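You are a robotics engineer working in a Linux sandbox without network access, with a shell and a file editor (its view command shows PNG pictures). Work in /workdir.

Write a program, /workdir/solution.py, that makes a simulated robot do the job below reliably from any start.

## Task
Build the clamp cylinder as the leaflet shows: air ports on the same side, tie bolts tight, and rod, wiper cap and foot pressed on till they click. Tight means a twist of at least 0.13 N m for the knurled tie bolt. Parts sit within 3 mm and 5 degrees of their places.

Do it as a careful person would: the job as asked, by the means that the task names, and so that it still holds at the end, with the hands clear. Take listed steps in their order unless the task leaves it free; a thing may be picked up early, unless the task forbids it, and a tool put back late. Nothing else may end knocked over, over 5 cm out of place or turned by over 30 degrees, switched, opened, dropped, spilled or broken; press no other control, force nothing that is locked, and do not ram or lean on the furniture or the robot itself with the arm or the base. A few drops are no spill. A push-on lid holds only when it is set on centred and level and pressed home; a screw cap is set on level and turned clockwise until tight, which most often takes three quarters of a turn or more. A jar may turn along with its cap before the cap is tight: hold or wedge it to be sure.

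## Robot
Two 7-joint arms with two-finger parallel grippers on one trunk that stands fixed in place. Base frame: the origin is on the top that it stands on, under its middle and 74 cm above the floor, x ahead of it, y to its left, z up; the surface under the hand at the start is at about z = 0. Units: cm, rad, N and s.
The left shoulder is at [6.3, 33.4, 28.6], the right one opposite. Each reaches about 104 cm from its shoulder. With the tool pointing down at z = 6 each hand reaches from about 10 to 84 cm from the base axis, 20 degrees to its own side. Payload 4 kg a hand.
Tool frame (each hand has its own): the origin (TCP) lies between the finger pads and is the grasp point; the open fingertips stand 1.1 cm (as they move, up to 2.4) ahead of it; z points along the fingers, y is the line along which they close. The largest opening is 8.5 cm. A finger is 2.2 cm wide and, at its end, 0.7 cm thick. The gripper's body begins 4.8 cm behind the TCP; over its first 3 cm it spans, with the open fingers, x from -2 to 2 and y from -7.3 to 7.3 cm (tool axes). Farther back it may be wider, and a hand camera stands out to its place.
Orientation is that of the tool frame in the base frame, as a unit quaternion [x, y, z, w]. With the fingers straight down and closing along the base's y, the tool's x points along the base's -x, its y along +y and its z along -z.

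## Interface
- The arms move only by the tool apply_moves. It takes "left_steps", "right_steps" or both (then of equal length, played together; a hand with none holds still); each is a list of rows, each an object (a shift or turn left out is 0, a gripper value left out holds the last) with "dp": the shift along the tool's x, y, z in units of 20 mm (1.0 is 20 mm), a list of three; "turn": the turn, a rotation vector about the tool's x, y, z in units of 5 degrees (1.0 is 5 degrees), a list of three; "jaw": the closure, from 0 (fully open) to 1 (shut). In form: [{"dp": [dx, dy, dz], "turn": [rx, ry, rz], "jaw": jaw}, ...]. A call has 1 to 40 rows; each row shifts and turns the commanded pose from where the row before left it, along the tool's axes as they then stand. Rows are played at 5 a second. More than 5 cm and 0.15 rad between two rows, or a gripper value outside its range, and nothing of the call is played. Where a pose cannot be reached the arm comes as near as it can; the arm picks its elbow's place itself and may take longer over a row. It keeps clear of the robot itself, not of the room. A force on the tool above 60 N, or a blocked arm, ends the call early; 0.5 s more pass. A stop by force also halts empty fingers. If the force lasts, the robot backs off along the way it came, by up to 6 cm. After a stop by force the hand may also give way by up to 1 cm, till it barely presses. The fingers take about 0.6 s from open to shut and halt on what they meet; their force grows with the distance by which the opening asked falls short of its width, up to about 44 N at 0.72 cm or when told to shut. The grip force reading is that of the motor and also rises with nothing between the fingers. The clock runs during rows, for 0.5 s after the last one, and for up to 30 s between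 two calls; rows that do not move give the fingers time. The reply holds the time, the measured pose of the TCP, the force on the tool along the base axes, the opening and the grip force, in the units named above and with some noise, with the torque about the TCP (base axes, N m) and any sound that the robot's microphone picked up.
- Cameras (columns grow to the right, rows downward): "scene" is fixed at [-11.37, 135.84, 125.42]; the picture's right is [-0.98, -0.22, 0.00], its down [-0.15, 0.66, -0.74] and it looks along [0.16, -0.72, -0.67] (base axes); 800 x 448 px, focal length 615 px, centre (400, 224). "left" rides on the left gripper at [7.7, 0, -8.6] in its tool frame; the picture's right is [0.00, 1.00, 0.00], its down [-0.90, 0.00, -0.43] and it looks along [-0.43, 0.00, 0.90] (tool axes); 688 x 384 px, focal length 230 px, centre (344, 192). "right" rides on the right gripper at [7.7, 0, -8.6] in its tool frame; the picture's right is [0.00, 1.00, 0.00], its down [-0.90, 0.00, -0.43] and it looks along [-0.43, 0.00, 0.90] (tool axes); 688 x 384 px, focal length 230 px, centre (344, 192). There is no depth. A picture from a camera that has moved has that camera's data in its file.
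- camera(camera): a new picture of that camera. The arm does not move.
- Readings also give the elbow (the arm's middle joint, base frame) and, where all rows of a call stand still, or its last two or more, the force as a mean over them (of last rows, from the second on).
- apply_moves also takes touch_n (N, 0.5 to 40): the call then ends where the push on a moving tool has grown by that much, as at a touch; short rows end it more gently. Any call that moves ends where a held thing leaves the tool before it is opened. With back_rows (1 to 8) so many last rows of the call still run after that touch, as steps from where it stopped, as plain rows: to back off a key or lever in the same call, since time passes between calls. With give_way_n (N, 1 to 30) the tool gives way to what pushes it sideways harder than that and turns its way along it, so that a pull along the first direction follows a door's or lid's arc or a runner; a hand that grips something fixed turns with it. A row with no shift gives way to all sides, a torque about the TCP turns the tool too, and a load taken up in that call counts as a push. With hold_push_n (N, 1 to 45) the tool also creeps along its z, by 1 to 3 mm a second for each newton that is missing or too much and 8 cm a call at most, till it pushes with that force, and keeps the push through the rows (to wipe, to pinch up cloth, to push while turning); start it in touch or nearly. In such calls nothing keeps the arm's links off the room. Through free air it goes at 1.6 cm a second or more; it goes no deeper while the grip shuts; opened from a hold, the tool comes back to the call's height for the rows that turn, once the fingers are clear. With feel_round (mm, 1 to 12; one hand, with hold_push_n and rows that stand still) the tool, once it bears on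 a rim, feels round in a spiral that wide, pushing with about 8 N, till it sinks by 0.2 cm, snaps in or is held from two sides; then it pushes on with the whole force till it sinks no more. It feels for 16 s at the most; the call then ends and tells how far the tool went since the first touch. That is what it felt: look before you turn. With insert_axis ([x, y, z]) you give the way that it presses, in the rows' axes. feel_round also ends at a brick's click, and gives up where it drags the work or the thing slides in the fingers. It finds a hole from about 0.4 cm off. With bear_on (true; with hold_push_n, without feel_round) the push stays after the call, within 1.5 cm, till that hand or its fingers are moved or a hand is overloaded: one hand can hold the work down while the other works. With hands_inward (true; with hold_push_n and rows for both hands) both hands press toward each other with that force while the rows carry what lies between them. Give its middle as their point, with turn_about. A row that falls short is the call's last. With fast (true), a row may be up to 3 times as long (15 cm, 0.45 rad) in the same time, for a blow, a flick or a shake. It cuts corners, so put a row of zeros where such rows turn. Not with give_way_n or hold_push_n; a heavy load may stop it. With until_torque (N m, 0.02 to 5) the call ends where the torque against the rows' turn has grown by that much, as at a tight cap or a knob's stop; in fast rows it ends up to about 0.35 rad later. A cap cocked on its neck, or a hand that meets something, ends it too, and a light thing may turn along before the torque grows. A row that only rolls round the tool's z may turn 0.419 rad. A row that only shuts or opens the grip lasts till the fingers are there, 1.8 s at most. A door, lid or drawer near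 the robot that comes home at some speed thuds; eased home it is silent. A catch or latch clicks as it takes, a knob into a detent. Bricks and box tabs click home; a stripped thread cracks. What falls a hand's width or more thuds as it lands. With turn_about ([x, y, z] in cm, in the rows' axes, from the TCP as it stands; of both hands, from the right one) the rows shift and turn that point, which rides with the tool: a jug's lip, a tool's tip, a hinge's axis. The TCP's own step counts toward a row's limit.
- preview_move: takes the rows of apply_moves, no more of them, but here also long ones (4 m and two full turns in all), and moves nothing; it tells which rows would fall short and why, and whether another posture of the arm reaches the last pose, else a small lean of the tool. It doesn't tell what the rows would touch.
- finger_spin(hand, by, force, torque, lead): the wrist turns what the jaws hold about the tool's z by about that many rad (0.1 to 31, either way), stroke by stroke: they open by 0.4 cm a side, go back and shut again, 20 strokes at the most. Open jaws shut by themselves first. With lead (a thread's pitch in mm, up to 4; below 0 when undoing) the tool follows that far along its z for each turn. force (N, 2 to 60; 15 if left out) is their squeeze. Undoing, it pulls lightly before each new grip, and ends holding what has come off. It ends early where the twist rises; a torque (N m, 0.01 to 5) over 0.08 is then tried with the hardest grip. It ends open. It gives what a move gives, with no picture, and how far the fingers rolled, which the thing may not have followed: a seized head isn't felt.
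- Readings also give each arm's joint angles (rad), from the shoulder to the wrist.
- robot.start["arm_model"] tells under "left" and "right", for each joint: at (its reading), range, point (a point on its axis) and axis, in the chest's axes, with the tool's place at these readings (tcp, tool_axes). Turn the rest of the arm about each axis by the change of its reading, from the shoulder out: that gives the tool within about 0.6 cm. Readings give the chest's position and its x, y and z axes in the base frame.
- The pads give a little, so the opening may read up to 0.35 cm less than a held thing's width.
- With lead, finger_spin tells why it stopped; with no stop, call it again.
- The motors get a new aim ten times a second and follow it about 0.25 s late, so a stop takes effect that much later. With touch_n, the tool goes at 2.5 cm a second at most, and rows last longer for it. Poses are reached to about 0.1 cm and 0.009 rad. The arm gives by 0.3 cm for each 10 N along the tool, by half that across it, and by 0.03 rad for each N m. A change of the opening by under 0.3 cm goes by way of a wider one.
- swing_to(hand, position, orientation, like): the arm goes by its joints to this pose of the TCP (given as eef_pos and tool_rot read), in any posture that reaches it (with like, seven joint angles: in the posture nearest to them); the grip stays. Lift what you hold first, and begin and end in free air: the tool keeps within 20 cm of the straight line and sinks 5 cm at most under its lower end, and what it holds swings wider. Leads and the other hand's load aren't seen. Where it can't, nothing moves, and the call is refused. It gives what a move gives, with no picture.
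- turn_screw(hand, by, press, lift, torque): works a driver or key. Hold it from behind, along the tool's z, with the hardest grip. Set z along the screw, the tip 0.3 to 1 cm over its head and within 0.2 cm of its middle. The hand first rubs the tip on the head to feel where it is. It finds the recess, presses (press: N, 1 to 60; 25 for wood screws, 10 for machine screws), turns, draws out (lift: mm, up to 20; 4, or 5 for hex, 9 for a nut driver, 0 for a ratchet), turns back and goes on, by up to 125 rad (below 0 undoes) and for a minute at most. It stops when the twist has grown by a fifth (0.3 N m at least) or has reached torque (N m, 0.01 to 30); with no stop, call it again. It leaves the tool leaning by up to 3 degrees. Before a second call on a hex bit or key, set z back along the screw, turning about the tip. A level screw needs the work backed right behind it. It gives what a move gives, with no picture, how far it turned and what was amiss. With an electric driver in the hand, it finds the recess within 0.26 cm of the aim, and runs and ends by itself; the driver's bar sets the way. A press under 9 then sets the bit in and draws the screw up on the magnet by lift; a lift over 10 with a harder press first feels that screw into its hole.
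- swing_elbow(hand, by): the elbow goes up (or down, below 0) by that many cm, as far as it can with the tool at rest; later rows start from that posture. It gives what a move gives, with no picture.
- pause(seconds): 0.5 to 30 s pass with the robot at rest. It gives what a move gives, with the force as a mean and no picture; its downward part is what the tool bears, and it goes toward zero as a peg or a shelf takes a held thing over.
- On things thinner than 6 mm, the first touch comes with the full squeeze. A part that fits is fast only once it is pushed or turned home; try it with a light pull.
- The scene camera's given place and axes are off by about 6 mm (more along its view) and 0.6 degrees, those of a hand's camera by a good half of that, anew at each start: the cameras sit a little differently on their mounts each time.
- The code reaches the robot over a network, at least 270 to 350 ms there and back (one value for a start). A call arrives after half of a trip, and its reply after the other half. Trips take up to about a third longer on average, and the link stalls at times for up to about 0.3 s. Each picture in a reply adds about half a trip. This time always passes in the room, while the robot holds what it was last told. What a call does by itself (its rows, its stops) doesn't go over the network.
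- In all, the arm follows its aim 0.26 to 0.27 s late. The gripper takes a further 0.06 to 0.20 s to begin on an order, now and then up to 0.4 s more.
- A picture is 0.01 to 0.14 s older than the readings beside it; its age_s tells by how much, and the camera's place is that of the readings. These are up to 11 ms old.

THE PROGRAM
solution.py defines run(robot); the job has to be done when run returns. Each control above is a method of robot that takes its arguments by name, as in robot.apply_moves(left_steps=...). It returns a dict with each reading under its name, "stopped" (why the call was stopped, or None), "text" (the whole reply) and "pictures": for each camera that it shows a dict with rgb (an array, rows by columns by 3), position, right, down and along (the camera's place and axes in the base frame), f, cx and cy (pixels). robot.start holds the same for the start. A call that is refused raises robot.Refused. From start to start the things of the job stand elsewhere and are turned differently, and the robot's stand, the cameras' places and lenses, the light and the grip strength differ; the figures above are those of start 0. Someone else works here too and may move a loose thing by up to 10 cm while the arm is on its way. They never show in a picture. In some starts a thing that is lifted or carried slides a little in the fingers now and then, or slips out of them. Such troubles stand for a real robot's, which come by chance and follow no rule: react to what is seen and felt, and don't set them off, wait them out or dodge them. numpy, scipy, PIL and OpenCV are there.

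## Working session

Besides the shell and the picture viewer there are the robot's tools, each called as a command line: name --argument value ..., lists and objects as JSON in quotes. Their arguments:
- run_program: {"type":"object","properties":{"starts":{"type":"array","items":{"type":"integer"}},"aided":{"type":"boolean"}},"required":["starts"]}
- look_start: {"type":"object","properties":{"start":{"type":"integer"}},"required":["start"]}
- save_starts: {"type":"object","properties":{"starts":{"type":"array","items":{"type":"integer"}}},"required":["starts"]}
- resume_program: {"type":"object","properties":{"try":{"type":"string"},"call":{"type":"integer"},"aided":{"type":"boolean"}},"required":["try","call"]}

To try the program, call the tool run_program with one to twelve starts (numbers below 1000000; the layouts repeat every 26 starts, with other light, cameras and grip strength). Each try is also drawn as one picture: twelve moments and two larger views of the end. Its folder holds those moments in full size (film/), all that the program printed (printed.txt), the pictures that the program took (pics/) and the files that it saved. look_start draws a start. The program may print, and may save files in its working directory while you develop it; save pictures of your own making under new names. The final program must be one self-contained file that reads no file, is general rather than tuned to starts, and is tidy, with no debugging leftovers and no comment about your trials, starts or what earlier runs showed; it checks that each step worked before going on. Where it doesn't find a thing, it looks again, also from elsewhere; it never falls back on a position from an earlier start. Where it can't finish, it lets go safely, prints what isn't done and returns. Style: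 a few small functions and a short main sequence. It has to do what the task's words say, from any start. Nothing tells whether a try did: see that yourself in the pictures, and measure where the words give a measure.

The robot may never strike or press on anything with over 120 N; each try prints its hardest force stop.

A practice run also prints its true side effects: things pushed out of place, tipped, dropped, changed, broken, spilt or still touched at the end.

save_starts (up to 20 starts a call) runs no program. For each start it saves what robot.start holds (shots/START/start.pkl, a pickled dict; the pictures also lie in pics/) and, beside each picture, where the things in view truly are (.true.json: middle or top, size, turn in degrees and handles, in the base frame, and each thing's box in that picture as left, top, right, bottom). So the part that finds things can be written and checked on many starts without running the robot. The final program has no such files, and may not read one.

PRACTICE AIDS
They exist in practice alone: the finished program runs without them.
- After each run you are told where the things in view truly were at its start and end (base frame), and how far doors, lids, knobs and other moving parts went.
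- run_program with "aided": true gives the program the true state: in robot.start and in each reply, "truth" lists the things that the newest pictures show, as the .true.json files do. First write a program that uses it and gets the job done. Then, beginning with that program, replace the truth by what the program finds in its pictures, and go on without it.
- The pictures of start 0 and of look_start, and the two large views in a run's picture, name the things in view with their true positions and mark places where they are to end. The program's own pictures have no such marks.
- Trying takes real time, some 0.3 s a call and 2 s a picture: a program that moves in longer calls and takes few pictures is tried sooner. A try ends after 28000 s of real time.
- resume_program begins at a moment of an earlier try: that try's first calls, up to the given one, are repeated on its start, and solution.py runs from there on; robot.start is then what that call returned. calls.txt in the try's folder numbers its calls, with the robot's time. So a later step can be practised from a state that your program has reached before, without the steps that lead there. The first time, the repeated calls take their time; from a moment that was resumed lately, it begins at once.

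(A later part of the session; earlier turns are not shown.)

```bash
cd /workdir && cat src/a_head.py src/b_parts.py
```

```text
"""Assembles the clamp cylinder with two arms and their hand cameras. Lengths in cm, angles in degrees."""
from contextlib import suppress
from dataclasses import dataclass, field, replace
from itertools import product

import cv2
import numpy as np
from scipy import ndimage
from scipy.spatial.transform import Rotation as Rot

UP = np.array([0.0, 0.0, 1.0])


class Failure(Exception):
    """The job can't be finished."""


class Setback(Failure):
    """A step did not work as planned; it may be tried again."""


def wrap(angle):
    return (angle + 180) % 360 - 180


def heading(angle):
    return np.array([np.cos(np.radians(angle)), np.sin(np.radians(angle)), 0.0])


def bearing(vector):
    return np.degrees(np.arctan2(vector[1], vector[0]))


def about(axis, angle):
    return Rot.from_euler(axis, angle, degrees=True)


def unit(vector):
    return vector / np.linalg.norm(vector, axis=-1, keepdims=True)


def at_height(point, z):
    return np.array([point[0], point[1], z], float)


def apart(a, b):
    return np.hypot(a[0] - b[0], a[1] - b[1])


def block(half_x, half_y, top):
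    return np.array(list(product((-half_x, half_x), (-half_y, half_y), (0, top))), float)


# ---------------------------------------------------------------- the parts

@dataclass(frozen=True)
class Kind:
    """A kind of part. Heights are counted from its bottom."""
    name: str
    tubes: tuple            # its shape as tubes: inner radius, outer radius, bottom, top
    marks: tuple            # rings of colour seen from above: colours, height, inner radius, outer radius, share
    width: float            # where it is gripped
    tips: float             # height of the fingertips in that grip
    racked: float = None    # height at which it waits in the rack

    @property
    def bulk(self):
        """Cylinders that hold it: radius, bottom, top."""
        return [tube[1:] for tube in self.tubes] + [(5.1, 0, 2.2)] * (self is FRONT_CAP)

    @property
    def radius(self):
        return max(self.bulk)[0]

    @property
    def height(self):
        return max(tube[3] for tube in self.tubes)

    @property
    def belly(self):
        """Its widest stretch that the fingers can hold in any pose: width and height."""
        _, outer, bottom, top = max(self.tubes, key=lambda tube: tube[1] * (tube[3] - tube[2] > .5))
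        return 2 * outer, (bottom + top) / 2

    @property
    def plain(self):
        """Whether it is the same from both ends."""
        return len(self.tubes) == 1 and self is not FRONT_CAP

    @property
    def colours(self):
        return self.marks[0][0].replace('metal', 'steel')

    @property
    def rest(self):
        return self.racked or 0.0

    @property
    def sunk(self):
        """The height below which it is hidden where it waits."""
        return -1 if self.racked is None else RACK_TOP - .1

    @property
    def marks_at_rest(self):
        return [(colours, z + self.rest, *ring) for colours, z, *ring in self.marks]


def ring_kind(name, colour, inner, outer, height, tips):
    marks = [(colour, height, inner + .2, outer - .1, .8), ('mat', height, outer + .4, outer + 1, .6)]
    if inner > 1:
        marks.append(('mat', height / 2, 0, .6, .5))
    return Kind(name, ((inner, outer, 0, height),), tuple(marks), 2 * outer, tips)


BUFFER = ring_kind('yellow buffer', 'yellow', .78, 1.8, .97, .4)
SEAL = ring_kind('blue piston seal', 'blue', 1.26, 2.47, .8, .12)
GUIDE_RING = ring_kind('black guide ring', 'black', 1.26, 2.4, .8, .12)
PLATE = ring_kind('piston plate', 'metal', 1.27, 2.43, .8, .12)
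WIPER = ring_kind('red wiper cap', 'red', .76, 1.7, 1.85, .6)
BOOT = Kind('dust boot', ((.78, 1.35, 0, 2.0),),
            (('black', 2.0, 0, 1.25, .85), ('black', 1.0, 0, 1.1, .85), ('mat', 1.5, 2.0, 2.6, .8)), 2.7, .5)
PISTON = Kind('piston', ((0, .65, 0, 1.6), (0, 2.43, 1.6, 2.4), (.53, 1.2, 2.4, 4.8)),
              (('metal', 2.4, 1.2, 2.2, .8), ('mat wood', 2.4, 2.9, 3.5, .6)), 2.4, 2.9, racked=2.4)
ROD = Kind('piston rod', ((0, .45, 0, 1.4), (0, 1.5, 1.4, 1.8), (0, .7, 1.8, 13.85), (0, .45, 13.85, 15.22)),
           (('metal', 1.8, .8, 1.4, .6), ('metal', 15.0, 0, .5, .6), ('wood', 1.4, 1.9, 2.4, .6)), 1.4, 11.8, racked=2.6)
BARREL = Kind('cylinder barrel', ((2.56, 2.8, 0, 10.03),),
              (('olive', 10, 0, 2.7, .8), ('olive', 3, 0, 2.4, .8), ('mat', 10, 3.4, 4, .5)), 5.6, 8.5)
FRONT_CAP = Kind('front end cap', ((1.0, 1.35, 2.2, 3.9),),
                 (('metal', 2.2, 2.2, 3.3, .8), ('mat', 2.2, 5.2, 5.8, .6)), 3.4, 2.5)
BUSH = Kind('bronze bush', ((.76, .95, 0, 2.4), (.76, 1.3, 2.4, 3.22)),
            (('bronze glare', 3.2, .7, 1.2, .7), ('mat', 3.2, 1.8, 2.4, .7)), 2.6, 2.55)
BOLT = Kind('knurled tie bolt', ((0, .3, 0, 12.5), (0, .55, 12.5, 13.5), (0, .87, 13.5, 15.36)),
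            (('metal', 15.4, 0, .7, .8), ('mat wood', 15.4, 1.3, 1.8, .6), ('wood', 4, .5, 1.4, .55)), 1.8, 13.9, racked=0.0)
FOOT = Kind('clamp foot', ((0, 1.0, 0, 1.45), (0, 2.07, 1.85, 2.68)),
            (('metal', 2.7, 0, .9, .85), ('metal', 2.7, .9, 1.9, .85), ('mat', 2.7, 2.6, 3.2, .7)), 4.2, 1.5)
KIT = {BUFFER: 2, PISTON: 1, SEAL: 1, GUIDE_RING: 1, PLATE: 1, ROD: 1, BARREL: 1, FRONT_CAP: 1, BUSH: 1, BOLT: 4,
       WIPER: 1, BOOT: 1, FOOT: 1}
FIXTURE_MARKS = (('metal', 2.6, 2.2, 3.3, .8), ('black', 1.5, 5.0, 5.8, .7))
HOLE_PITCH = 2.75
RACK_TOP = 4.0
RING = np.array([heading(angle)[:2] for angle in range(0, 360, 20)])


@dataclass(eq=False)
class Part:
    """A part: the middle of its bottom, the way that its air port faces, and its axis from bottom to top."""
    kind: Kind
    pos: np.ndarray
    port: float = 0.0
    axis: np.ndarray = field(default_factory=UP.copy)
    unsure: bool = False    # whether it may have fallen over

    def at(self, height):
        return self.pos + height * self.axis

    @property
    def top(self):
        return self.pos[2] + self.kind.height

    @property
    def rims(self):
        """For each cylinder of its bulk, points round the two ends."""
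        ring = RING @ np.linalg.svd([self.axis])[2][1:]
        return np.array([np.vstack([self.at(bottom) + radius * ring, self.at(top) + radius * ring])
                         for radius, bottom, top in self.kind.bulk])

    @property
    def solids(self):
        """Sets of points whose hulls make up the part. The turn of the front cap counts only once it is fitted."""
        if self.kind is FRONT_CAP and self.pos[2] > 0:
            return [self.rims[0], about('z', self.port).apply(block(3.5, 3.5, 2.2)) + self.pos]
        return list(self.rims)

    @property
    def belly(self):
        return self.at(self.kind.belly[1])

    @property
    def spheres(self):
        """A few spheres that hold it: x, y, z, radius."""
        radius = self.kind.radius
        return np.array([(*self.at(z), radius) for z in np.linspace(radius, max(self.kind.height - radius, radius), 3)])

    @property
    def posts(self):
        """The room that it takes, as upright posts: x, y, radius, top."""
        lean = np.hypot(*self.axis[:2])
        return [(*self.at(z)[:2], radius, self.at(z)[2] + radius * lean) for radius, bottom, top in self.kind.bulk
                for z in np.linspace(top, bottom, 1 + int((top - bottom) * lean / 1.5))]
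```

```bash
cd /workdir && cat src/d_arm.py src/e_bench.py
```

```text
# ---------------------------------------------------------------- the arms

GAPS = (0, 1.26, 2.52, 3.82, 5.13, 6.87, 8.52)
JAWS = (1, .85, .7, .55, .4, .2, 0)
FINGER_LENGTHS = (2.4, 2.44, 2.39, 2.27, 2.07, 1.68, 1.08)
FINGER_WIDTH = 2.2
UPPER_ARM, FOREARM, WRIST_LENGTH = 42.2, 31.4, 31
NEAR_REACH, FAR_REACH = 25.2, 71
WRIST_RANGE = 150
WALL_ROOM = 7
TILTS = (-62, 37)
ROW_LENGTH, ROW_TURN = 4.5, 8


def jaw(gap):
    return float(np.interp(gap, GAPS, JAWS))


def finger_length(gap):
    """How far the fingertips stand ahead of the TCP."""
    return np.interp(gap, GAPS, FINGER_LENGTHS)


def pointing(yaw, tilt=0):
    """The tool pointing down with its camera looking toward yaw; tilt leans it to the camera's side."""
    return Rot.from_euler('ZY', [yaw, 180 - tilt], degrees=True)


def hand_spheres(gap):
    """The hand as spheres in the tool frame: x, y, z, radius."""
    tip = finger_length(gap)
    finger = ((.1, tip - 1.1, 1.1), (.6, tip - 3, 1.4), (1.2, -3, 1.9), (1.1, -6, 2.2))
    fingers = [(0, side * (gap / 2 + y), z, radius) for side in (-1, 1) for y, z, radius in finger]
    body = [(0, 0, -9.3, 4.3), (0, 0, -15, 4.5), (0, 0, -21, 4.7), (0, 0, -29, 5)]
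    return np.array(fingers + body + [(5.5, -2.5, -17, 2.7), (5.5, 2.5, -17, 2.7), (7.7, 0, -8.6, 3)])


def line(start, end, length=ROW_LENGTH, angle=ROW_TURN):
    """The poses from one pose to another, in steps of at most this length and angle."""
    shift, turn = end[0] - start[0], (start[1].inv() * end[1]).as_rotvec()
    count = int(np.ceil(max(np.linalg.norm(shift) / length, np.degrees(np.linalg.norm(turn)) / angle, 1)))
    return [(start[0] + shift * k, start[1] * Rot.from_rotvec(turn * k)) for k in np.arange(1, count + 1) / count]


class Arm:
    """One arm. Of a part that it carries, hold is the bottom in the tool frame; at the tilt slant it is upright."""

    def __init__(self, robot, side, readings):
        self.robot, self.side, self.readings = robot, side, readings
        self.outward = 1 if side == 'left' else -1
        self.shoulder = np.array([6.3, 33.4 * self.outward, 28.6])
        self.aim, self.clicked = self.rot, False
        self.edges = (-np.inf, np.inf, np.inf)
        self.part = self.hold = self.slant = self.width = None
        picture, to_tool = robot.start['pictures'][side], self.rot.inv()
        axes = Rot.from_matrix(np.transpose([picture[axis] for axis in ('right', 'down', 'along')]))
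        self.mount = np.r_[(to_tool * axes).as_rotvec(), to_tool.apply(picture['position'] - self.pos)]

    pos = property(lambda self: np.array(self.readings[self.side + '_eef_pos'], float))
    rot = property(lambda self: Rot.from_quat(self.readings[self.side + '_tool_rot']))
    gap = property(lambda self: self.readings[self.side + '_finger_gap'])
    joints = property(lambda self: np.degrees(self.readings[self.side + '_joint angles']))
    elbow = property(lambda self: np.array(self.readings[self.side + '_elbow']))
    tangled = property(lambda self: np.abs(self.joints[[2, 4]]).max() > 100)
    yaw = property(lambda self: bearing(self.rot.apply([0, 1, 0])) - 90)
    tilt = property(lambda self: np.degrees(np.arcsin(-self.rot.apply([1, 0, 0])[2])))
    bottom = property(lambda self: self.pos + self.rot.apply(self.hold))

    def load(self, pos, rot):
        """The held part as it lies with the hand in this pose."""
        return Part(self.part.kind, pos + rot.apply(self.hold), axis=rot.apply(pointing(0, self.slant).inv().apply(UP)))

    def winding(self, pos, yaw):
        """How far the wrist is turned from the middle of its range in this pose."""
        return wrap(yaw - bearing(pos - self.shoulder) - 180)

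    def wrist(self, pos, rot):
        """Where the wrist is in this pose, from the shoulder."""
        return pos - rot.apply([0, 0, WRIST_LENGTH]) - self.shoulder

    def rise(self, pos, rot):
        """How steeply the upper arm stands in this pose with the elbow up; over 90 it leans back."""
        wrist = self.wrist(pos, rot)
        length = np.linalg.norm(wrist)
        bend = np.arccos(min((UPPER_ARM ** 2 + length ** 2 - FOREARM ** 2) / (2 * UPPER_ARM * length), 1))
        return np.degrees(np.arcsin(wrist[2] / length) + bend)

    def skeleton(self, pos, rot):
        """Where TCP, camera, wrist and elbow are in this pose with the elbow up."""
        wrist, rise = self.wrist(pos, rot), heading(self.rise(pos, rot))
        elbow = UPPER_ARM * at_height(rise[0] * heading(bearing(wrist)), rise[1])
        return pos, pos + rot.apply(self.mount[3:]), self.shoulder + wrist, self.shoulder + elbow

    def wrist_bend(self, pos, rot):
        """How the hand is bent against the forearm in this pose: 1 is at right angles downward, below 0 is back."""
        *_, wrist, elbow = self.skeleton(pos, rot)
        return np.cross(unit(wrist - elbow), unit(pos - wrist)) @ heading(bearing(wrist - self.shoulder) + 90)

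    def leeway(self, *points):
        """How far these points stay from the right, left and far edges of the bench, where walls may stand."""
        right, left, far = self.edges
        return min(min(y - right, left - y, far - x) for x, y, _ in points)

    def reaches(self, pos, rot):
        near_enough = NEAR_REACH <= np.linalg.norm(self.wrist(pos, rot)) <= FAR_REACH
        return near_enough and self.leeway(*self.skeleton(pos, rot)) > WALL_ROOM

    def arc(self, pos, yaw, tilt):
        """Level poses round the shoulder from the present pose to this one, within the range of the wrist."""
        wound = -self.outward * (self.joints[4] + self.joints[6])
        wound += wrap(self.winding(self.pos, self.yaw) - wound)
        start = np.array([apart(self.pos, self.shoulder), bearing(self.pos - self.shoulder), wound, self.tilt])
        end = np.array([apart(pos, self.shoulder), bearing(pos - self.shoulder), self.winding(pos, yaw), tilt])
        out, swing, wind, lean = end - start
        length = np.hypot(out, np.radians(swing) * max(start[0], end[0]))
        count = int(max(length / ROW_LENGTH, np.hypot(swing + wind, lean) / ROW_TURN)) + 2
        radii, azimuths, winds, tilts = np.linspace(start, end, count).T
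        overhang = WRIST_LENGTH * np.sin(np.radians(tilts)) * np.cos(np.radians(winds))
        radii += (np.linspace(*overhang[[0, -1]], count) - overhang).clip(0)
        return [(at_height(self.shoulder + radius * heading(azimuth), 0), pointing(azimuth + 180 + wound, leaning))
                for radius, azimuth, wound, leaning in zip(radii, azimuths, winds, tilts)]

    def rows(self, poses):
        return [{'dp': (rot.inv().apply(next_pos - pos) / 2).tolist(),
                 'turn': ((rot.inv() * next_rot).as_rotvec(degrees=True) / 5).tolist()}
                for (pos, rot), (next_pos, next_rot) in zip([(self.pos, self.rot)] + poses, poses)]

    def can_follow(self, poses):
        now, *ahead = (self.leeway(*self.skeleton(*pose)) for pose in [(self.pos, self.rot)] + poses)
        if min(ahead) < min(WALL_ROOM, now) - 1:
            return False
        rows = self.rows(poses[::-(len(poses) // 40 + 1)][::-1])
        try:
            return 'fall short' not in self.robot.preview_move(**{self.side + '_steps': rows})['text']
        except self.robot.Refused:
            return False

    def play(self, rows, **limits):
        """Plays rows, and tells whether they ran to their end without meeting the given limit."""
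        for first in range(0, len(rows), 40):
            reply = self.robot.apply_moves(**{self.side + '_steps': rows[first:first + 40]}, **limits)
            self.readings.update(reply)
            self.clicked |= 'snap' in str(reply.get('heard'))
            if self.part and (self.gap < self.width - .8 or 'left the tool' in str(reply['stopped'])):
                part = self.part
                part.pos, part.axis, part.unsure = at_height(self.bottom, part.kind.rest), UP, True
                with suppress(Setback):
                    self.let_go()
                raise Setback(f'the {part.kind.name} slipped out of the fingers')
            if reply['stopped'] and not limits:
                raise Setback(reply['stopped'])
            if reply['stopped']:
                return False
        return True

    def move(self, pos, step=ROW_LENGTH, gap=None, **limits):
        rows = self.rows(line((self.pos, self.rot), (pos, self.aim), step))
        if gap is not None:
            rows[0]['jaw'] = jaw(gap)
        return self.play(rows, **limits)

    def raise_elbow(self):
        """Brings a wandering elbow back over the line from the shoulder to the wrist."""
        astray = np.linalg.norm(self.elbow - self.skeleton(self.pos, self.rot)[-1]) > 9
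        if astray or abs(self.joints[2]) > 20 and self.rise(self.pos, self.rot) < 85:
            with suppress(self.robot.Refused):
                self.readings.update(self.robot.swing_elbow(hand=self.side, by=30))

    def follow(self, poses):
        """Goes through the poses in strides so short that the elbow can't wander as far as a wall."""
        self.raise_elbow()
        while poses:
            stride = int(np.clip(self.leeway(self.elbow) / 3, 3, 15))
            self.play(self.rows(poses[:stride] + poses[:stride][-1:]))
            self.raise_elbow()
            poses = poses[stride:]

    def unwind(self):
        """Takes a plain posture high over the bench: elbow up and wrist in the middle of its range."""
        spots = [at_height(self.shoulder + 44 * heading(azimuth), 36) for azimuth in range(-50, 51, 10)]
        spot = min(spots, key=lambda spot: apart(spot, self.pos) + 3 * max(15 - self.leeway(spot), 0))
        self.aim, azimuth = self.rot, bearing(spot - self.shoulder)
        low, high = (at_height(self.pos, max(self.pos[2], z)) for z in (24, 36))
        for corner in [high] if self.reaches(high, self.aim) else [low, spot]:
            self.move(corner)
        with suppress(self.robot.Refused):
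            self.readings.update(self.robot.swing_to(
                hand=self.side, position=spot.tolist(), orientation=pointing(azimuth + 180).as_quat().tolist(),
                like=[-self.outward * float(np.radians(azimuth)), .3, 0, 1.4, 0, 1.4, 0]))
        self.aim = self.rot

    def settle(self, pos, tolerance=.08):
        """Takes out the small error that a move has left."""
        for _ in range(3):
            if np.abs(pos - self.pos).max() > 1:
                raise Setback('the hand did not get where it should')
            if np.abs(pos - self.pos).max() > tolerance:
                self.move(pos)

    def lower(self, point, step, touch):
        """Brings the held part over the point, then down to it or till it touches; gives the height reached."""
        end = point - self.aim.apply(self.hold), self.aim
        over = at_height(end[0], self.pos[2]), self.aim
        if apart(over[0], self.pos) > 1.5:
            raise Setback('the hand is not over its goal')
        self.play(self.rows([over, over] + line(over, end, step)), touch_n=touch)
        return self.bottom[2]

    def set_gap(self, gap):
        self.play([{'jaw': jaw(gap)}])

    def let_go(self):
        self.part = None
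        self.set_gap(self.width + 1.1)

    def look(self):
        return View(self, self.robot.camera(camera=self.side)['pictures'][self.side])


# ---------------------------------------------------------------- the bench

LOOKOUTS = ((48, 31, 0), (50, 31, -12), (48, 12, 0), (34, 12, 12), (27, 12, 25), (37, 31, 20))
LOOKOUT_HEIGHT = 33
ROBOT_POSTS = ((6.3, 33.4, 5, 99), (6.3, -33.4, 5, 99), (0, 0, 5.5, 11), (0, 0, 3, 99))
SIDE_ROOM, HEAD_ROOM = 2.0, 1.5
LIKELY, SURE = .45, .8


def spread_out(cells, radius):
    return ndimage.distance_transform_edt(~cells) * CELL <= radius


def broad(cells, radius):
    """The patches of cells that are broad enough to hold a disc."""
    return spread_out(~spread_out(~cells, radius), radius)


def largest(cells):
    labels = ndimage.label(cells)[0]
    return cells & (labels == np.bincount(labels[cells], minlength=1).argmax())


def convex(cells):
    hull = cv2.convexHull(np.argwhere(cells)[:, ::-1].astype(np.int32)) if cells.any() else np.zeros((1, 2), np.int32)
    return cv2.fillConvexPoly(np.zeros(cells.shape, np.uint8), hull, 1) > 0


def bare_mat(views):
    return np.max([view.plan('mat', 0) for view in views], 0) > .4


def cell_posts(cells, top, stride=4):
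    posts = np.dstack([GRID, np.full(cells.shape, stride / 2 * CELL), np.broadcast_to(top, cells.shape)])
    return posts[::stride, ::stride][cells[::stride, ::stride]]


def level_room(centres, posts):
    return np.linalg.norm(centres[:, None, :2] - posts[:, :2], axis=2) - posts[:, 2]


def crowding(posts, gap, pos, rot):
    """How badly the hand in this pose comes near to things; 0 where it has room."""
    spheres = hand_spheres(gap)
    centres = pos + rot.apply(spheres[:, :3])
    posts = posts[level_room(centres[-1:], posts)[0] < 32]
    room = np.hypot(level_room(centres, posts).clip(0), (centres[:, 2:] - posts[:, 3]).clip(0)) - spheres[:, 3:]
    return ((SIDE_ROOM - room).clip(0) ** 2).sum()


class Bench:
    """What is known of the bench: the fixture, the loose and the fitted parts, and whatever else stands there."""

    def __init__(self, robot):
        readings = dict(robot.start)
        self.arms = [Arm(robot, side, readings) for side in ('left', 'right')]
        self.loose, self.fitted, self.doubted, self.holes, self.failed = [], [], [], [], []
        self.centre = self.port = self.bare = self.inside = self.open_mat = self.rack_middle = None
        self.clutter = self.litter = self.rack = np.zeros((0, 4))

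    @property
    def barrels(self):
        return [part for part in self.fitted if part.kind is BARREL]

    def posts(self, but=None):
        parts = [post for part in self.loose + self.fitted if part is not but for post in part.posts]
        fixture = [(*self.centre[:2], 8.5, 1), (*self.centre[:2], 5, 3)] if self.centre is not None else []
        return np.vstack([self.clutter, self.litter, self.rack, *parts, *fixture])

    def obstacles(self, but=None):
        return np.vstack([self.posts(but), ROBOT_POSTS])

    def missing(self):
        kinds = [part.kind for part in self.loose + self.fitted]
        return [kind for kind, count in KIT.items() if kinds.count(kind) < count]

    def room_for(self, kind, but=None):
        """The cells in which a part of this kind may stand."""
        taken = [cells_near(part.pos, part.kind.radius + 1) for part in self.loose if part is not but]
        return (self.open_mat if kind.racked is None else self.rack_middle) & ~np.any(taken, 0)

    def doubt(self, part, reason):
        """Forgets a part, so that it is looked for again."""
        self.loose.remove(part)
        self.doubted.append(part)
        return Setback(f'the {part.kind.name} {reason}')

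    def scenery(self):
        """The things whose places are known: sets of points whose hulls make them up, each with its colours."""
        screws = [block(.5, .5, .9) + [x, y, 0] for x, y in product((-5.1, 5.1), (-5.7, 5.7))]
        fixture = [(block(6.2, 6.8, 1), 'black')] + [(solid, 'steel') for solid in [block(3.5, 3.5, 2.6)] + screws]
        bases = [np.vstack([circle(radius, z, (x, y))[:, 0] for z in (0, min(top, 14))]) for x, y, radius, top in ROBOT_POSTS]
        shut_in = BARREL.height * len(self.barrels)
        parts = [part for part in self.loose if not part.unsure] + [part for part in self.fitted if part.top > shut_in]
        return ([(placed(solid, about('z', self.port), self.centre), colours) for solid, colours in fixture]
                + [(np.vstack([self.rack[:, [0, 1, 3]], self.rack[:, :3] * [1, 1, 0]]), 'wood')]
                + [(solid, 'steel black') for solid in bases]
                + [(solid, part.kind.colours) for part in parts for solid in part.solids])

    def find_fallen(self, views, kind, cells, *guesses):
        """A part of this kind over these cells, other than those whose places are known; None if none is to be seen."""
        work = max([part.top for part in self.fitted], default=0) * cells_near(self.centre, 6)
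        room = (np.maximum(work, RACK_TOP) + 1) * cells * spread_out(self.inside, 1)
        return find_pose({view: evidence(view, kind, self.scenery()) for view in views}, kind, room, self.barrels, *guesses)

    def map_litter(self, views, part):
        """Notes whatever else lies round a part, as its fall may have knocked things about."""
        own = np.any([cells_near(post, post[2] + .9) for post in np.array(part.posts)], 0)
        cells = self.open_mat & cells_near(part.belly, 10) & ~own & ~bare_mat(views)
        self.litter = cell_posts(ndimage.binary_opening(cells), 2.5, 2)

    # ---- moving about

    def route(self, arm, pos, yaw, tilt=0):
        """The poses that take the hand over everything to pos, or to as near above it as there is room."""
        spheres, posts = hand_spheres(arm.gap), self.posts(but=arm.part)
        if arm.part:
            spheres = np.vstack([spheres, arm.load(0, Rot.identity()).spheres])
        arc, needs, floors = arm.arc(pos, yaw, tilt), [], []
        tallest = RACK_TOP if self.barrels else BARREL.height
        for place, rot in arc:
            centres = place + rot.apply(spheres[:, :3])
            lows = centres[:, 2] - spheres[:, 3] - HEAD_ROOM
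            near = level_room(centres, posts) < spheres[:, 3:] + SIDE_ROOM
            needs.append(((near * posts[:, 3]).max(1, initial=0) - lows).max())
            floors.append(tallest - lows.min())
        end = max(pos[2], needs[-1])
        heights = np.maximum(ndimage.maximum_filter1d(needs, 3), floors if apart(arm.pos, pos) > 3 else 0)
        heights[[0, -1]] = np.maximum(heights[[0, -1]], [arm.pos[2], end])
        heights = np.minimum(np.maximum.accumulate(heights), np.maximum.accumulate(heights[::-1])[::-1])
        corners = [(arm.pos, arm.rot)]
        for (place, rot), z, need in zip(arc, heights, needs):
            options = sorted(np.arange(need, 60, .5), key=lambda option: abs(option - z))
            z = next((option for option in [z] + options if arm.reaches(at_height(place, option), rot)), z)
            corners.append((at_height(place, z), rot))
        corners.append((at_height(pos, end), arc[-1][1]))
        return [pose for start, stop in zip(corners, corners[1:]) for pose in line(start, stop)]

    def travel(self, arm, pos, yaw, tilt=0):
        for _ in range(2):
            if arm.tangled and not arm.part or not arm.can_follow(self.route(arm, pos, yaw, tilt)):
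                arm.unwind()
            poses, arm.aim = self.route(arm, pos, yaw, tilt), pointing(yaw, tilt)
            arm.follow(poses)
            if np.linalg.norm(arm.pos - poses[-1][0]) < .8 and (arm.aim.inv() * arm.rot).magnitude() < .05:
                return
        raise Setback(f'the {arm.side} hand could not get where it should')

    def park(self, arm):
        """Takes a hand out of the way, as far to its own side as there is bench."""
        spots = [at_height(arm.shoulder + 37 * heading(arm.outward * azimuth), 30) for azimuth in (55, 40, 25, 10, 0)]
        spot = next((spot for spot in spots if arm.leeway(spot) > 16), spots[-1])
        if np.linalg.norm(arm.pos - spot) > 5:
            self.travel(arm, spot, bearing(spot - arm.shoulder) + 180)

    def make_way(self, arm):
        self.park(self.arms[arm is self.arms[0]])

    # ---- looking round

    def look_from(self, arm, lookouts):
        views = []
        for lookout in lookouts:
            if arm.can_follow(self.route(arm, *lookout)):
                self.travel(arm, *lookout)
                views.append(arm.look())
        return views

    def look_over(self, shift):
        """Pictures of the whole bench from above."""
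        views = []
        lookouts = {arm: [(np.array([x, y * arm.outward + shift, LOOKOUT_HEIGHT]), 180, tilt) for x, y, tilt in LOOKOUTS]
                    for arm in self.arms}
        for arm in sorted(self.arms, key=lambda arm: arm.pos[1] * arm.outward):
            arm.unwind()
            self.travel(arm, *lookouts[arm][0])
        for arm in self.arms:
            views += self.look_from(arm, lookouts[arm])
        return views

    def look_round_bases(self):
        """Pictures of what the robot itself hides from above."""
        views = []
        for arm in self.arms:
            self.make_way(arm)
            for azimuth in arm.outward * np.array([-55, 35, 60, 90]):
                if arm.leeway(arm.shoulder + 40 * heading(azimuth)) > 10:
                    views += self.look_from(arm, [(at_height(arm.shoulder + 28 * heading(azimuth), 28), azimuth + 180, 22)])
        return views

    def look_at_rack(self):
        """Pictures from over the two halves of the rack."""
        spots = [at_height(half.mean(0), 32) for half in np.array_split(self.rack[self.rack[:, 1].argsort()], 2) if len(half)]
        arm = min(self.arms, key=lambda arm: sum(apart(spot, arm.shoulder) for spot in spots))
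        self.make_way(arm)
        return self.look_from(arm, [(spot, bearing(spot - arm.shoulder) + 180) for spot in spots])

    def look_at_fixture(self):
        """Close pictures of the fixture, by each hand from three sides."""
        views = []
        for arm in self.arms[::-1]:
            self.make_way(arm)
            yaws = bearing(self.centre - arm.shoulder) + 180 + np.array([-80, 0, 80])
            views += self.look_from(arm, [(self.centre + side * heading(yaw + 90) + z * UP, yaw)
                                          for yaw, side, z in zip(yaws, (-3, 0, 3), (10, 17, 10))])
        return views

    def map_out(self, views):
        """Works out from the pictures where there is open mat, and where the rack and other things stand."""
        fixture = cells_near(self.centre, 8.5)
        self.bare = ndimage.binary_opening(bare_mat(views), iterations=2)
        clutter = broad(~self.bare & ~fixture, 5.5)
        rows = np.arange(len(GRID))[:, None]
        depth = (rows - np.maximum.accumulate(rows * ~clutter)) * CELL
        rack = spread_out(convex(largest((agreed(views, [('wood', RACK_TOP, 0, .8, .7)]) > .6) & ~clutter)), .8)
        ahead, across = (GRID[..., axis].mean(1 - axis)[largest(self.bare).sum(1 - axis) * CELL > 12] for axis in (0, 1))
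        for arm in self.arms:
            arm.edges = across.min(initial=-42), across.max(initial=42), ahead.max(initial=64)
        self.clutter, self.rack = cell_posts(clutter, np.minimum(2 + 2.5 * depth, 27)), cell_posts(rack, RACK_TOP)
        bases = [cells_near(post, post[2] + 2) for post in ROBOT_POSTS]
        self.inside = convex(largest(self.bare)) & ~clutter
        self.open_mat = ~np.any([spread_out(~self.inside, 1.6), rack, fixture, *bases], 0)
        self.rack_middle = ~spread_out(~rack, 2.2)

    def take_stock(self, views, least=LIKELY):
        """Works out from the pictures where the loose parts stand, from sightings with at least this score."""
        self.map_out(views)
        self.loose, sightings = [], []
        for kind in self.missing():
            for score, place in peaks(agreed(views, kind.marks_at_rest) * self.room_for(kind), .3):
                doubts = sum(part.kind is kind and apart(part.pos, place) < 3 for part in self.doubted)
                sightings.append((score / (1 + doubts), place, kind))
        for score, place, kind in sorted(sightings, key=lambda sighting: -sighting[0]):
            clear = all(apart(place, part.pos) > kind.radius + part.kind.radius for part in self.loose)
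            if score > least and clear and kind in self.missing():
                unsure = any(part.kind is kind for part in self.doubted)
                self.loose.append(Part(kind, at_height(place, kind.rest), unsure=unsure))

    def find_fixture(self, views):
        sightings = peaks(agreed(views, FIXTURE_MARKS), .5)
        if not sightings:
            raise Setback('the fixture was not found')
        self.centre = at_height(sightings[0][1], 0)
        self.take_stock(views)
        close = self.look_at_fixture()
        self.centre, yaw = calibrate(close + views, *square_pose(close[1], FIXTURE_OUTLINE, self.centre, 1.2))
        self.port = port_side(close, self.centre, yaw)

    def survey(self, shift=0):
        """Finds the fixture, if it is not known yet, and the parts that stand ready; gives the pictures."""
        views = self.look_over(shift)
        if self.port is None:
            self.find_fixture(views)
        self.take_stock(views, SURE)
        if any(kind.racked is not None for kind in self.missing()):
            views += self.look_at_rack()
        if any(kind.racked is None for kind in self.missing()):
            views += self.look_round_bases()
        self.take_stock(views)
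        return views
```

```bash
cd /workdir && sed -n 1,300p src/f_steps.py
```

```text
# ---------------------------------------------------------------- handling parts

@dataclass(frozen=True)
class Step:
    """One step of the leaflet. Heights are those of the part's bottom over the bench."""
    kind: Kind
    gates: tuple            # where it has to enter something on its way down
    seat: float
    release: float = None   # where the hand has to let it slide, as the rod would meet the palm
    click: bool = False     # whether it has to be pressed home till it clicks
    corner: float = None    # direction of a bolt's hole, from the air port


ROD_TOP, ROD_SHOULDER = 20.7, 19.3
STROKE = 96
OPEN_ROOM = 1.6
TIGHT, FIRM = .14, .19


@dataclass
class Pose:
    """A way for a hand to get at something: it hovers, and from there goes straight to its goal."""
    arm: Arm
    yaw: float
    tilt: float
    goal: np.ndarray = field(compare=False)
    hover: np.ndarray = field(compare=False)
    cost: float = field(compare=False)
    opening: float = None   # for a grip that is only good for dragging

    def resembles(self, other):
        turn = abs(self.tilt - other.tilt) + abs(wrap(self.yaw - other.yaw)) / 5
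        return self.arm is other.arm and turn < 6 and apart(self.goal, other.goal) < 6


def ranked(bench, poses):
    """The poses, cheapest first; those like one that has failed cost more."""
    return sorted(poses, key=lambda pose: pose.cost + 15 * sum(map(pose.resembles, bench.failed)))


def best_possible(bench, poses):
    """The best of these poses that the robot can get to, with the other hand out of its way."""
    refused = []
    for pose in ranked(bench, poses):
        if pose.cost < np.inf and len(refused) < 25 and not any(map(pose.resembles, refused)):
            bench.make_way(pose.arm)
            way = bench.route(pose.arm, pose.hover, pose.yaw, pose.tilt)
            if pose.arm.can_follow(way + line(way[-1], (pose.goal, way[-1][1]))):
                return pose
            refused.append(pose)
    for arm in {pose.arm: None for pose in refused}:
        bench.make_way(arm)
        arm.unwind()
    raise Setback('a place is out of reach')


def go_to(bench, poses):
    """Brings a hand to hover for the best of these poses, and gives that pose."""
    pose = best_possible(bench, poses)
    try:
        bench.travel(pose.arm, pose.hover, pose.yaw, pose.tilt)
    except Setback:
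        bench.failed.append(pose)
        raise
    return pose


def axis_of(bench, step):
    return bench.centre + (0 if step.corner is None else HOLE_PITCH * np.sqrt(2) * heading(bench.port + step.corner))


def grip_pose(part, yaw, tilt):
    """Where the TCP stands to grip a part; leaning fingers take it with their lower corners."""
    point, side = part.pos + part.kind.tips * UP, 0
    if tilt:
        point, side = at_height(part.pos - .3 * heading(yaw), max(part.kind.tips - .3, .1)), FINGER_WIDTH / 2
    return point - pointing(yaw, tilt).apply([side, 0, finger_length(part.kind.width)])


def awkwardness(arm, posts, gap, pos, yaw, tilt=0, sweep=0):
    """The cost of a pose of the hand, which may then turn by sweep either way; infinite where it can't be had."""
    winding, rot = abs(arm.winding(pos, yaw)) + sweep, pointing(yaw, tilt)
    if winding > WRIST_RANGE or not arm.reaches(pos, rot):
        return np.inf
    out, across = apart(pos, arm.shoulder), apart(pos, arm.shoulder * [1, -1, 1])
    strain = (winding / WRIST_RANGE) ** 2 + out / 30 + 2 * max(out - 60, 0) + max(20 - across, 0)
    strain += max(20 - arm.leeway(pos, arm.shoulder + arm.wrist(pos, rot)), 0) / 4
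    return crowding(posts, gap, pos, rot) + strain + 12 * max(.1 - arm.wrist_bend(pos, rot), 0)


def fitting_yaw(bench, arm, step, turn=None):
    """The best yaw for the hand that fits a part, and its cost. turn is the hand's yaw less the part's port."""
    kind, axis = step.kind, axis_of(bench, step)
    yaws, sweep = np.arange(0, 360, 90 if any(part.kind is BOLT for part in bench.fitted) else 15), 0
    if step.corner is not None:
        yaws, sweep = step.corner + np.array([0, 180]), STROKE / 2
    elif kind is FRONT_CAP:
        yaws = np.array([turn])
    lift, posts = kind.tips + finger_length(kind.width), bench.obstacles(but=arm.part)
    posts = posts[np.linalg.norm(posts[:, :2] - bench.centre[:2], axis=1) > 4.5]
    if not arm.reaches(at_height(axis, max(step.gates[0], ROD_TOP * (sweep > 0)) + HEAD_ROOM + lift), pointing(0)):
        return 0, np.inf
    pos = at_height(axis, (step.release or step.seat) + lift)
    costs = {yaw: awkwardness(arm, posts, kind.width + 1.1, pos, yaw, 0, sweep) + abs(wrap(yaw - arm.yaw)) / 400
             for yaw in bench.port + yaws}
    return min(costs.items(), key=lambda item: item[1])


def grips(bench, part, step):
    """The ways to grip a standing part for a step."""
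    kind, posts = part.kind, bench.obstacles(but=part)
    for arm in bench.arms:
        fitting = None if kind is FRONT_CAP else fitting_yaw(bench, arm, step)[1]
        for yaw in range(0, 360, 10):
            upright = fitting or fitting_yaw(bench, arm, step, yaw - part.port)[1]
            for tilt in (0, 10, 18, 25, 31, 37) if kind.racked is None else (0,):
                goal = grip_pose(part, yaw, tilt)
                hover = goal - pointing(yaw, tilt).apply([0, 0, kind.height - kind.tips + kind.radius + 3])
                cost = awkwardness(arm, posts, kind.width + OPEN_ROOM, goal, yaw, tilt) + (8 + tilt / 5 if tilt else upright)
                effort = min(abs(wrap(yaw - arm.yaw)), 10) / 30 + min(apart(arm.pos, part.pos), 20) / 40
                yield Pose(arm, yaw, tilt, goal, hover, cost + effort)


def approach(bench, part, step):
    """Brings a hand over a standing part, following it if it is not where it was; gives the hand's pose."""
    room, part.unsure = bench.room_for(part.kind, but=part), True
    near, far = (2.5, 14) if part.kind.racked is None else (1.2, 1.2)
    for _ in range(5):
        pose, expected = go_to(bench, grips(bench, part, step)), part.pos
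        if not locate(pose.arm.look(), part, room, near):
            bench.travel(pose.arm, at_height(part.pos, part.top + 24), pose.yaw, pose.tilt)
            if not locate(pose.arm.look(), part, room, far):
                break
            if apart(part.pos, expected) < near:
                bench.failed.append(pose)
        elif apart(part.pos, expected) < 1.2 and (
                part.kind is not FRONT_CAP or pose in ranked(bench, grips(bench, part, step))[:6]):
            return pose
    raise bench.doubt(part, 'is not where it was seen')


def slant_of(part, yaw, tilt):
    """The tilt at which the hand will hold the part upright, if it grips it in this pose."""
    slant = tilt - np.degrees(np.arctan2(-part.axis @ heading(yaw), part.axis[2]))
    return wrap(2 * slant) / 2 if part.kind.plain else slant


def close_on(bench, part, pose, width):
    """Takes the hand from where it hovers to its goal, and shuts it on a part of this width."""
    arm, hover = pose.arm, pose.arm.pos
    if arm.move(pose.goal + .15 * UP, .5, gap=width + OPEN_ROOM, touch_n=6):
        arm.settle(pose.goal)
        arm.set_gap(0)
    if abs(arm.gap - width) > .45:
        bench.failed.append(pose)
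        arm.set_gap(width + OPEN_ROOM)
        arm.move(hover)
        raise Setback(f'the {part.kind.name} was missed by the fingers')
    if part.kind.plain and part.axis @ arm.aim.apply(UP) > 0:
        part.pos, part.axis = part.at(part.kind.height), -part.axis
    arm.part, arm.width, arm.slant = part, width, slant_of(part, pose.yaw, pose.tilt)
    arm.hold = arm.rot.inv().apply(part.pos - arm.pos) * [1, 0, 1]
    part.port -= arm.yaw


def pick_up(bench, part, step):
    """Grips a standing part and lifts it; gives the arm that holds it."""
    pose = approach(bench, part, step)
    arm, hover, pose.goal = pose.arm, pose.arm.pos, grip_pose(part, pose.yaw, pose.tilt)
    close_on(bench, part, pose, part.kind.width)
    if part.kind.racked is not None:
        bench.holes.append(Part(part.kind, part.pos))
    arm.move(hover if pose.tilt else arm.pos + 6 * UP, 2)
    return arm


def release(arm):
    """Lets go of the held part where it is, and draws the hand back."""
    part, load = arm.part, arm.load(arm.pos, arm.rot)
    part.pos, part.axis, part.port = load.pos, load.axis, part.port + arm.yaw
    arm.let_go()
    arm.move(arm.pos - arm.aim.apply([0, 0, 6]))


def put_down(bench, arm, lean=0):
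    """Sets the held part down on a free spot of the bench, upright or leaning by so much."""
    part, tilt, poses = arm.part, np.clip(arm.slant + lean, *TILTS), []
    posts = bench.obstacles(but=part)
    covered = np.vstack([posts, cell_posts(~bench.bare, 0)])
    load = arm.load(0, pointing(0, tilt))
    height = -load.rims[..., 2].min()
    for radius, azimuth, turn in product(range(29, 48, 3), range(-70, 71, 5), range(-80, 81, 40)):
        goal, yaw = at_height(arm.shoulder + radius * heading(azimuth), height), azimuth + 180 + turn
        room = level_room(goal + about('z', yaw).apply(load.spheres[:, :3]), covered).min() - part.kind.radius
        cost = sum(awkwardness(arm, posts, arm.width + 1.1, goal, yaw, t) for t in {tilt, np.clip(lean, *TILTS)})
        cost += max(7 - room, 0) ** 2 + max(28 - arm.leeway(goal), 0) / 2 + apart(goal, part.pos) / 30
        poses.append(Pose(arm, yaw, tilt, goal, goal + 2 * UP, cost))
    arm.lower(go_to(bench, poses).goal + arm.aim.apply(arm.hold) - .6 * UP, .25, 4)
    release(arm)


def put_back(bench, arm):
    """Sticks the held part into a free hole of the rack that one of its kind came from."""
    part, poses = arm.part, []
    posts = bench.obstacles(but=part)
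    for hole, yaw in product(bench.holes, range(0, 360, 15)):
        if hole.kind is part.kind and all(other is part or apart(other.pos, hole.pos) > 1.5 for other in bench.loose):
            goal = hole.pos - pointing(yaw, arm.slant).apply(arm.hold)
            cost = awkwardness(arm, posts, arm.width + 1.1, goal, yaw, arm.slant)
            poses.append(Pose(arm, yaw, arm.slant, goal, goal + (RACK_TOP + HEAD_ROOM - part.kind.rest) * UP, cost))
    hole = go_to(bench, poses).goal + arm.aim.apply(arm.hold)
    arm.lower(feel_in(arm, hole, RACK_TOP, .6, .5) - .3 * UP, .3, 5)
    release(arm)


# ---------------------------------------------------------------- parts that have fallen

def look_round(bench, point, distance, views):
    """Adds pictures of a point from three more sides."""
    posts = bench.obstacles()
    for _ in range(3):
        poses = []
        for arm, turn, tilt, side in product(bench.arms, range(90, 271, 30), (0, 25), (-.5, .5)):
            rot = pointing(yaw := bearing(point - arm.shoulder) + turn, tilt)
            ray = rot.apply(unit([-.2, side, 1]))
            pos = point - distance * ray - rot.apply(arm.mount[3:])
            cost = awkwardness(arm, posts, arm.gap, pos, yaw, tilt) + max(arm.rise(pos, rot) - 80, 0)
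            cost += min(apart(arm.pos, pos), 30) / 10 + abs(wrap(yaw - arm.yaw)) / 90
            cost += sum(np.exp(8 * unit(point - view.eye) @ ray - 5) for view in views)
            poses.append(Pose(arm, yaw, tilt, pos, pos, cost))
        views.append(go_to(bench, poses).arm.look())


def stands(bench, part):
    """Whether a part stands as it does when it waits for its turn."""
    kind = part.kind
    sway = np.linalg.norm(part.axis - UP) * max(kind.radius, kind.height / 2)
    free = bench.room_for(kind, but=part)[cells_near(part.pos, CELL)].all()
    return free and sway < .5 and abs(part.belly[2] - kind.rest - kind.belly[1]) < .5


def in_place(bench, part, step):
    """Whether a part has fallen right into its place."""
    return np.linalg.norm(part.pos - at_height(axis_of(bench, step), step.seat)) < .8 and part.axis[2] > .95


def inspect(bench, part):
    """Finds out where and how a part lies, from afar and then from near."""
    kind, views, point = part.kind, [], at_height(part.pos, part.kind.height / 2)
    for distance, span in ((42, 25), (22 + kind.height, 4)):
        for _ in range(2):
            look_round(bench, point, distance, views)
            if found := bench.find_fallen(views, kind, cells_near(part.belly, span), replace(part)):
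                break
        else:
            raise bench.doubt(part, 'is not to be seen')
        part.pos, part.axis, point = found.pos, found.axis, found.at(kind.height / 2)
    bench.map_litter(views, part)


def next_lean(kind, slant):
    """The least lean at which a part held at this slant can be let go; None if there is none."""
    if kind.height > 12 and abs(slant) < -TILTS[0]:
        return 0
    leans = [0] + [60, -60] * (kind.height < 6) + [90, -90]
    return next((lean for lean in leans if TILTS[0] <= slant + lean <= TILTS[1]), None)


def put_away(bench, arm):
    """Leaves the held part as nearly upright as the grip allows, if it can be in its hole in the rack."""
    lean = next_lean(arm.part.kind, arm.slant)
    if arm.part.kind.racked is not None and not lean:
        with suppress(Setback):
            put_back(bench, arm)
        lean = 90 if arm.slant < -12 else -90
    if arm.part:
        put_down(bench, arm, lean)


def rescue_grips(bench, part):
    """The ways to grip a fallen part by its belly."""
    kind, posts = part.kind, bench.obstacles(but=part)
    width, ground = kind.belly[0], part.rims[..., 2].min()
    tip = finger_length(width)
    for arm, yaw, tilt, depth in product(bench.arms, bearing(part.axis) + np.arange(0, 360, 15), range(-60, 36, 5), (.9, .1)):
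        rot, slant = pointing(yaw, tilt), slant_of(part, yaw, tilt)
        lean = next_lean(kind, slant)
        if lean is not None and abs(part.axis @ heading(yaw + 90)) < .06:
            goal = part.belly - rot.apply([0, 0, tip - depth])
            corner = goal + rot.apply([np.sign(tilt) * FINGER_WIDTH / 2, 0, tip])
            goal = goal + max(ground + .15 - corner[2], 0) * UP
            cost = awkwardness(arm, posts, width + OPEN_ROOM, goal, yaw, tilt) + (tilt ** 2 + slant ** 2) / 2000
            yield Pose(arm, yaw, tilt, goal, goal - rot.apply([0, 0, width / 2 + 4]), cost + abs(lean) / 5 - 6 * (depth - .9))


def drag_grips(bench, part, cost):
    """The ways to get hold of a fallen part just anyhow."""
    posts, own, middle = bench.obstacles(but=part), np.array(part.posts), part.at(part.kind.height / 2)
    goal = at_height(middle, max(middle[2] - 1.2, .15) + finger_length(0))
    for arm, yaw in product(bench.arms, range(0, 360, 15)):
```

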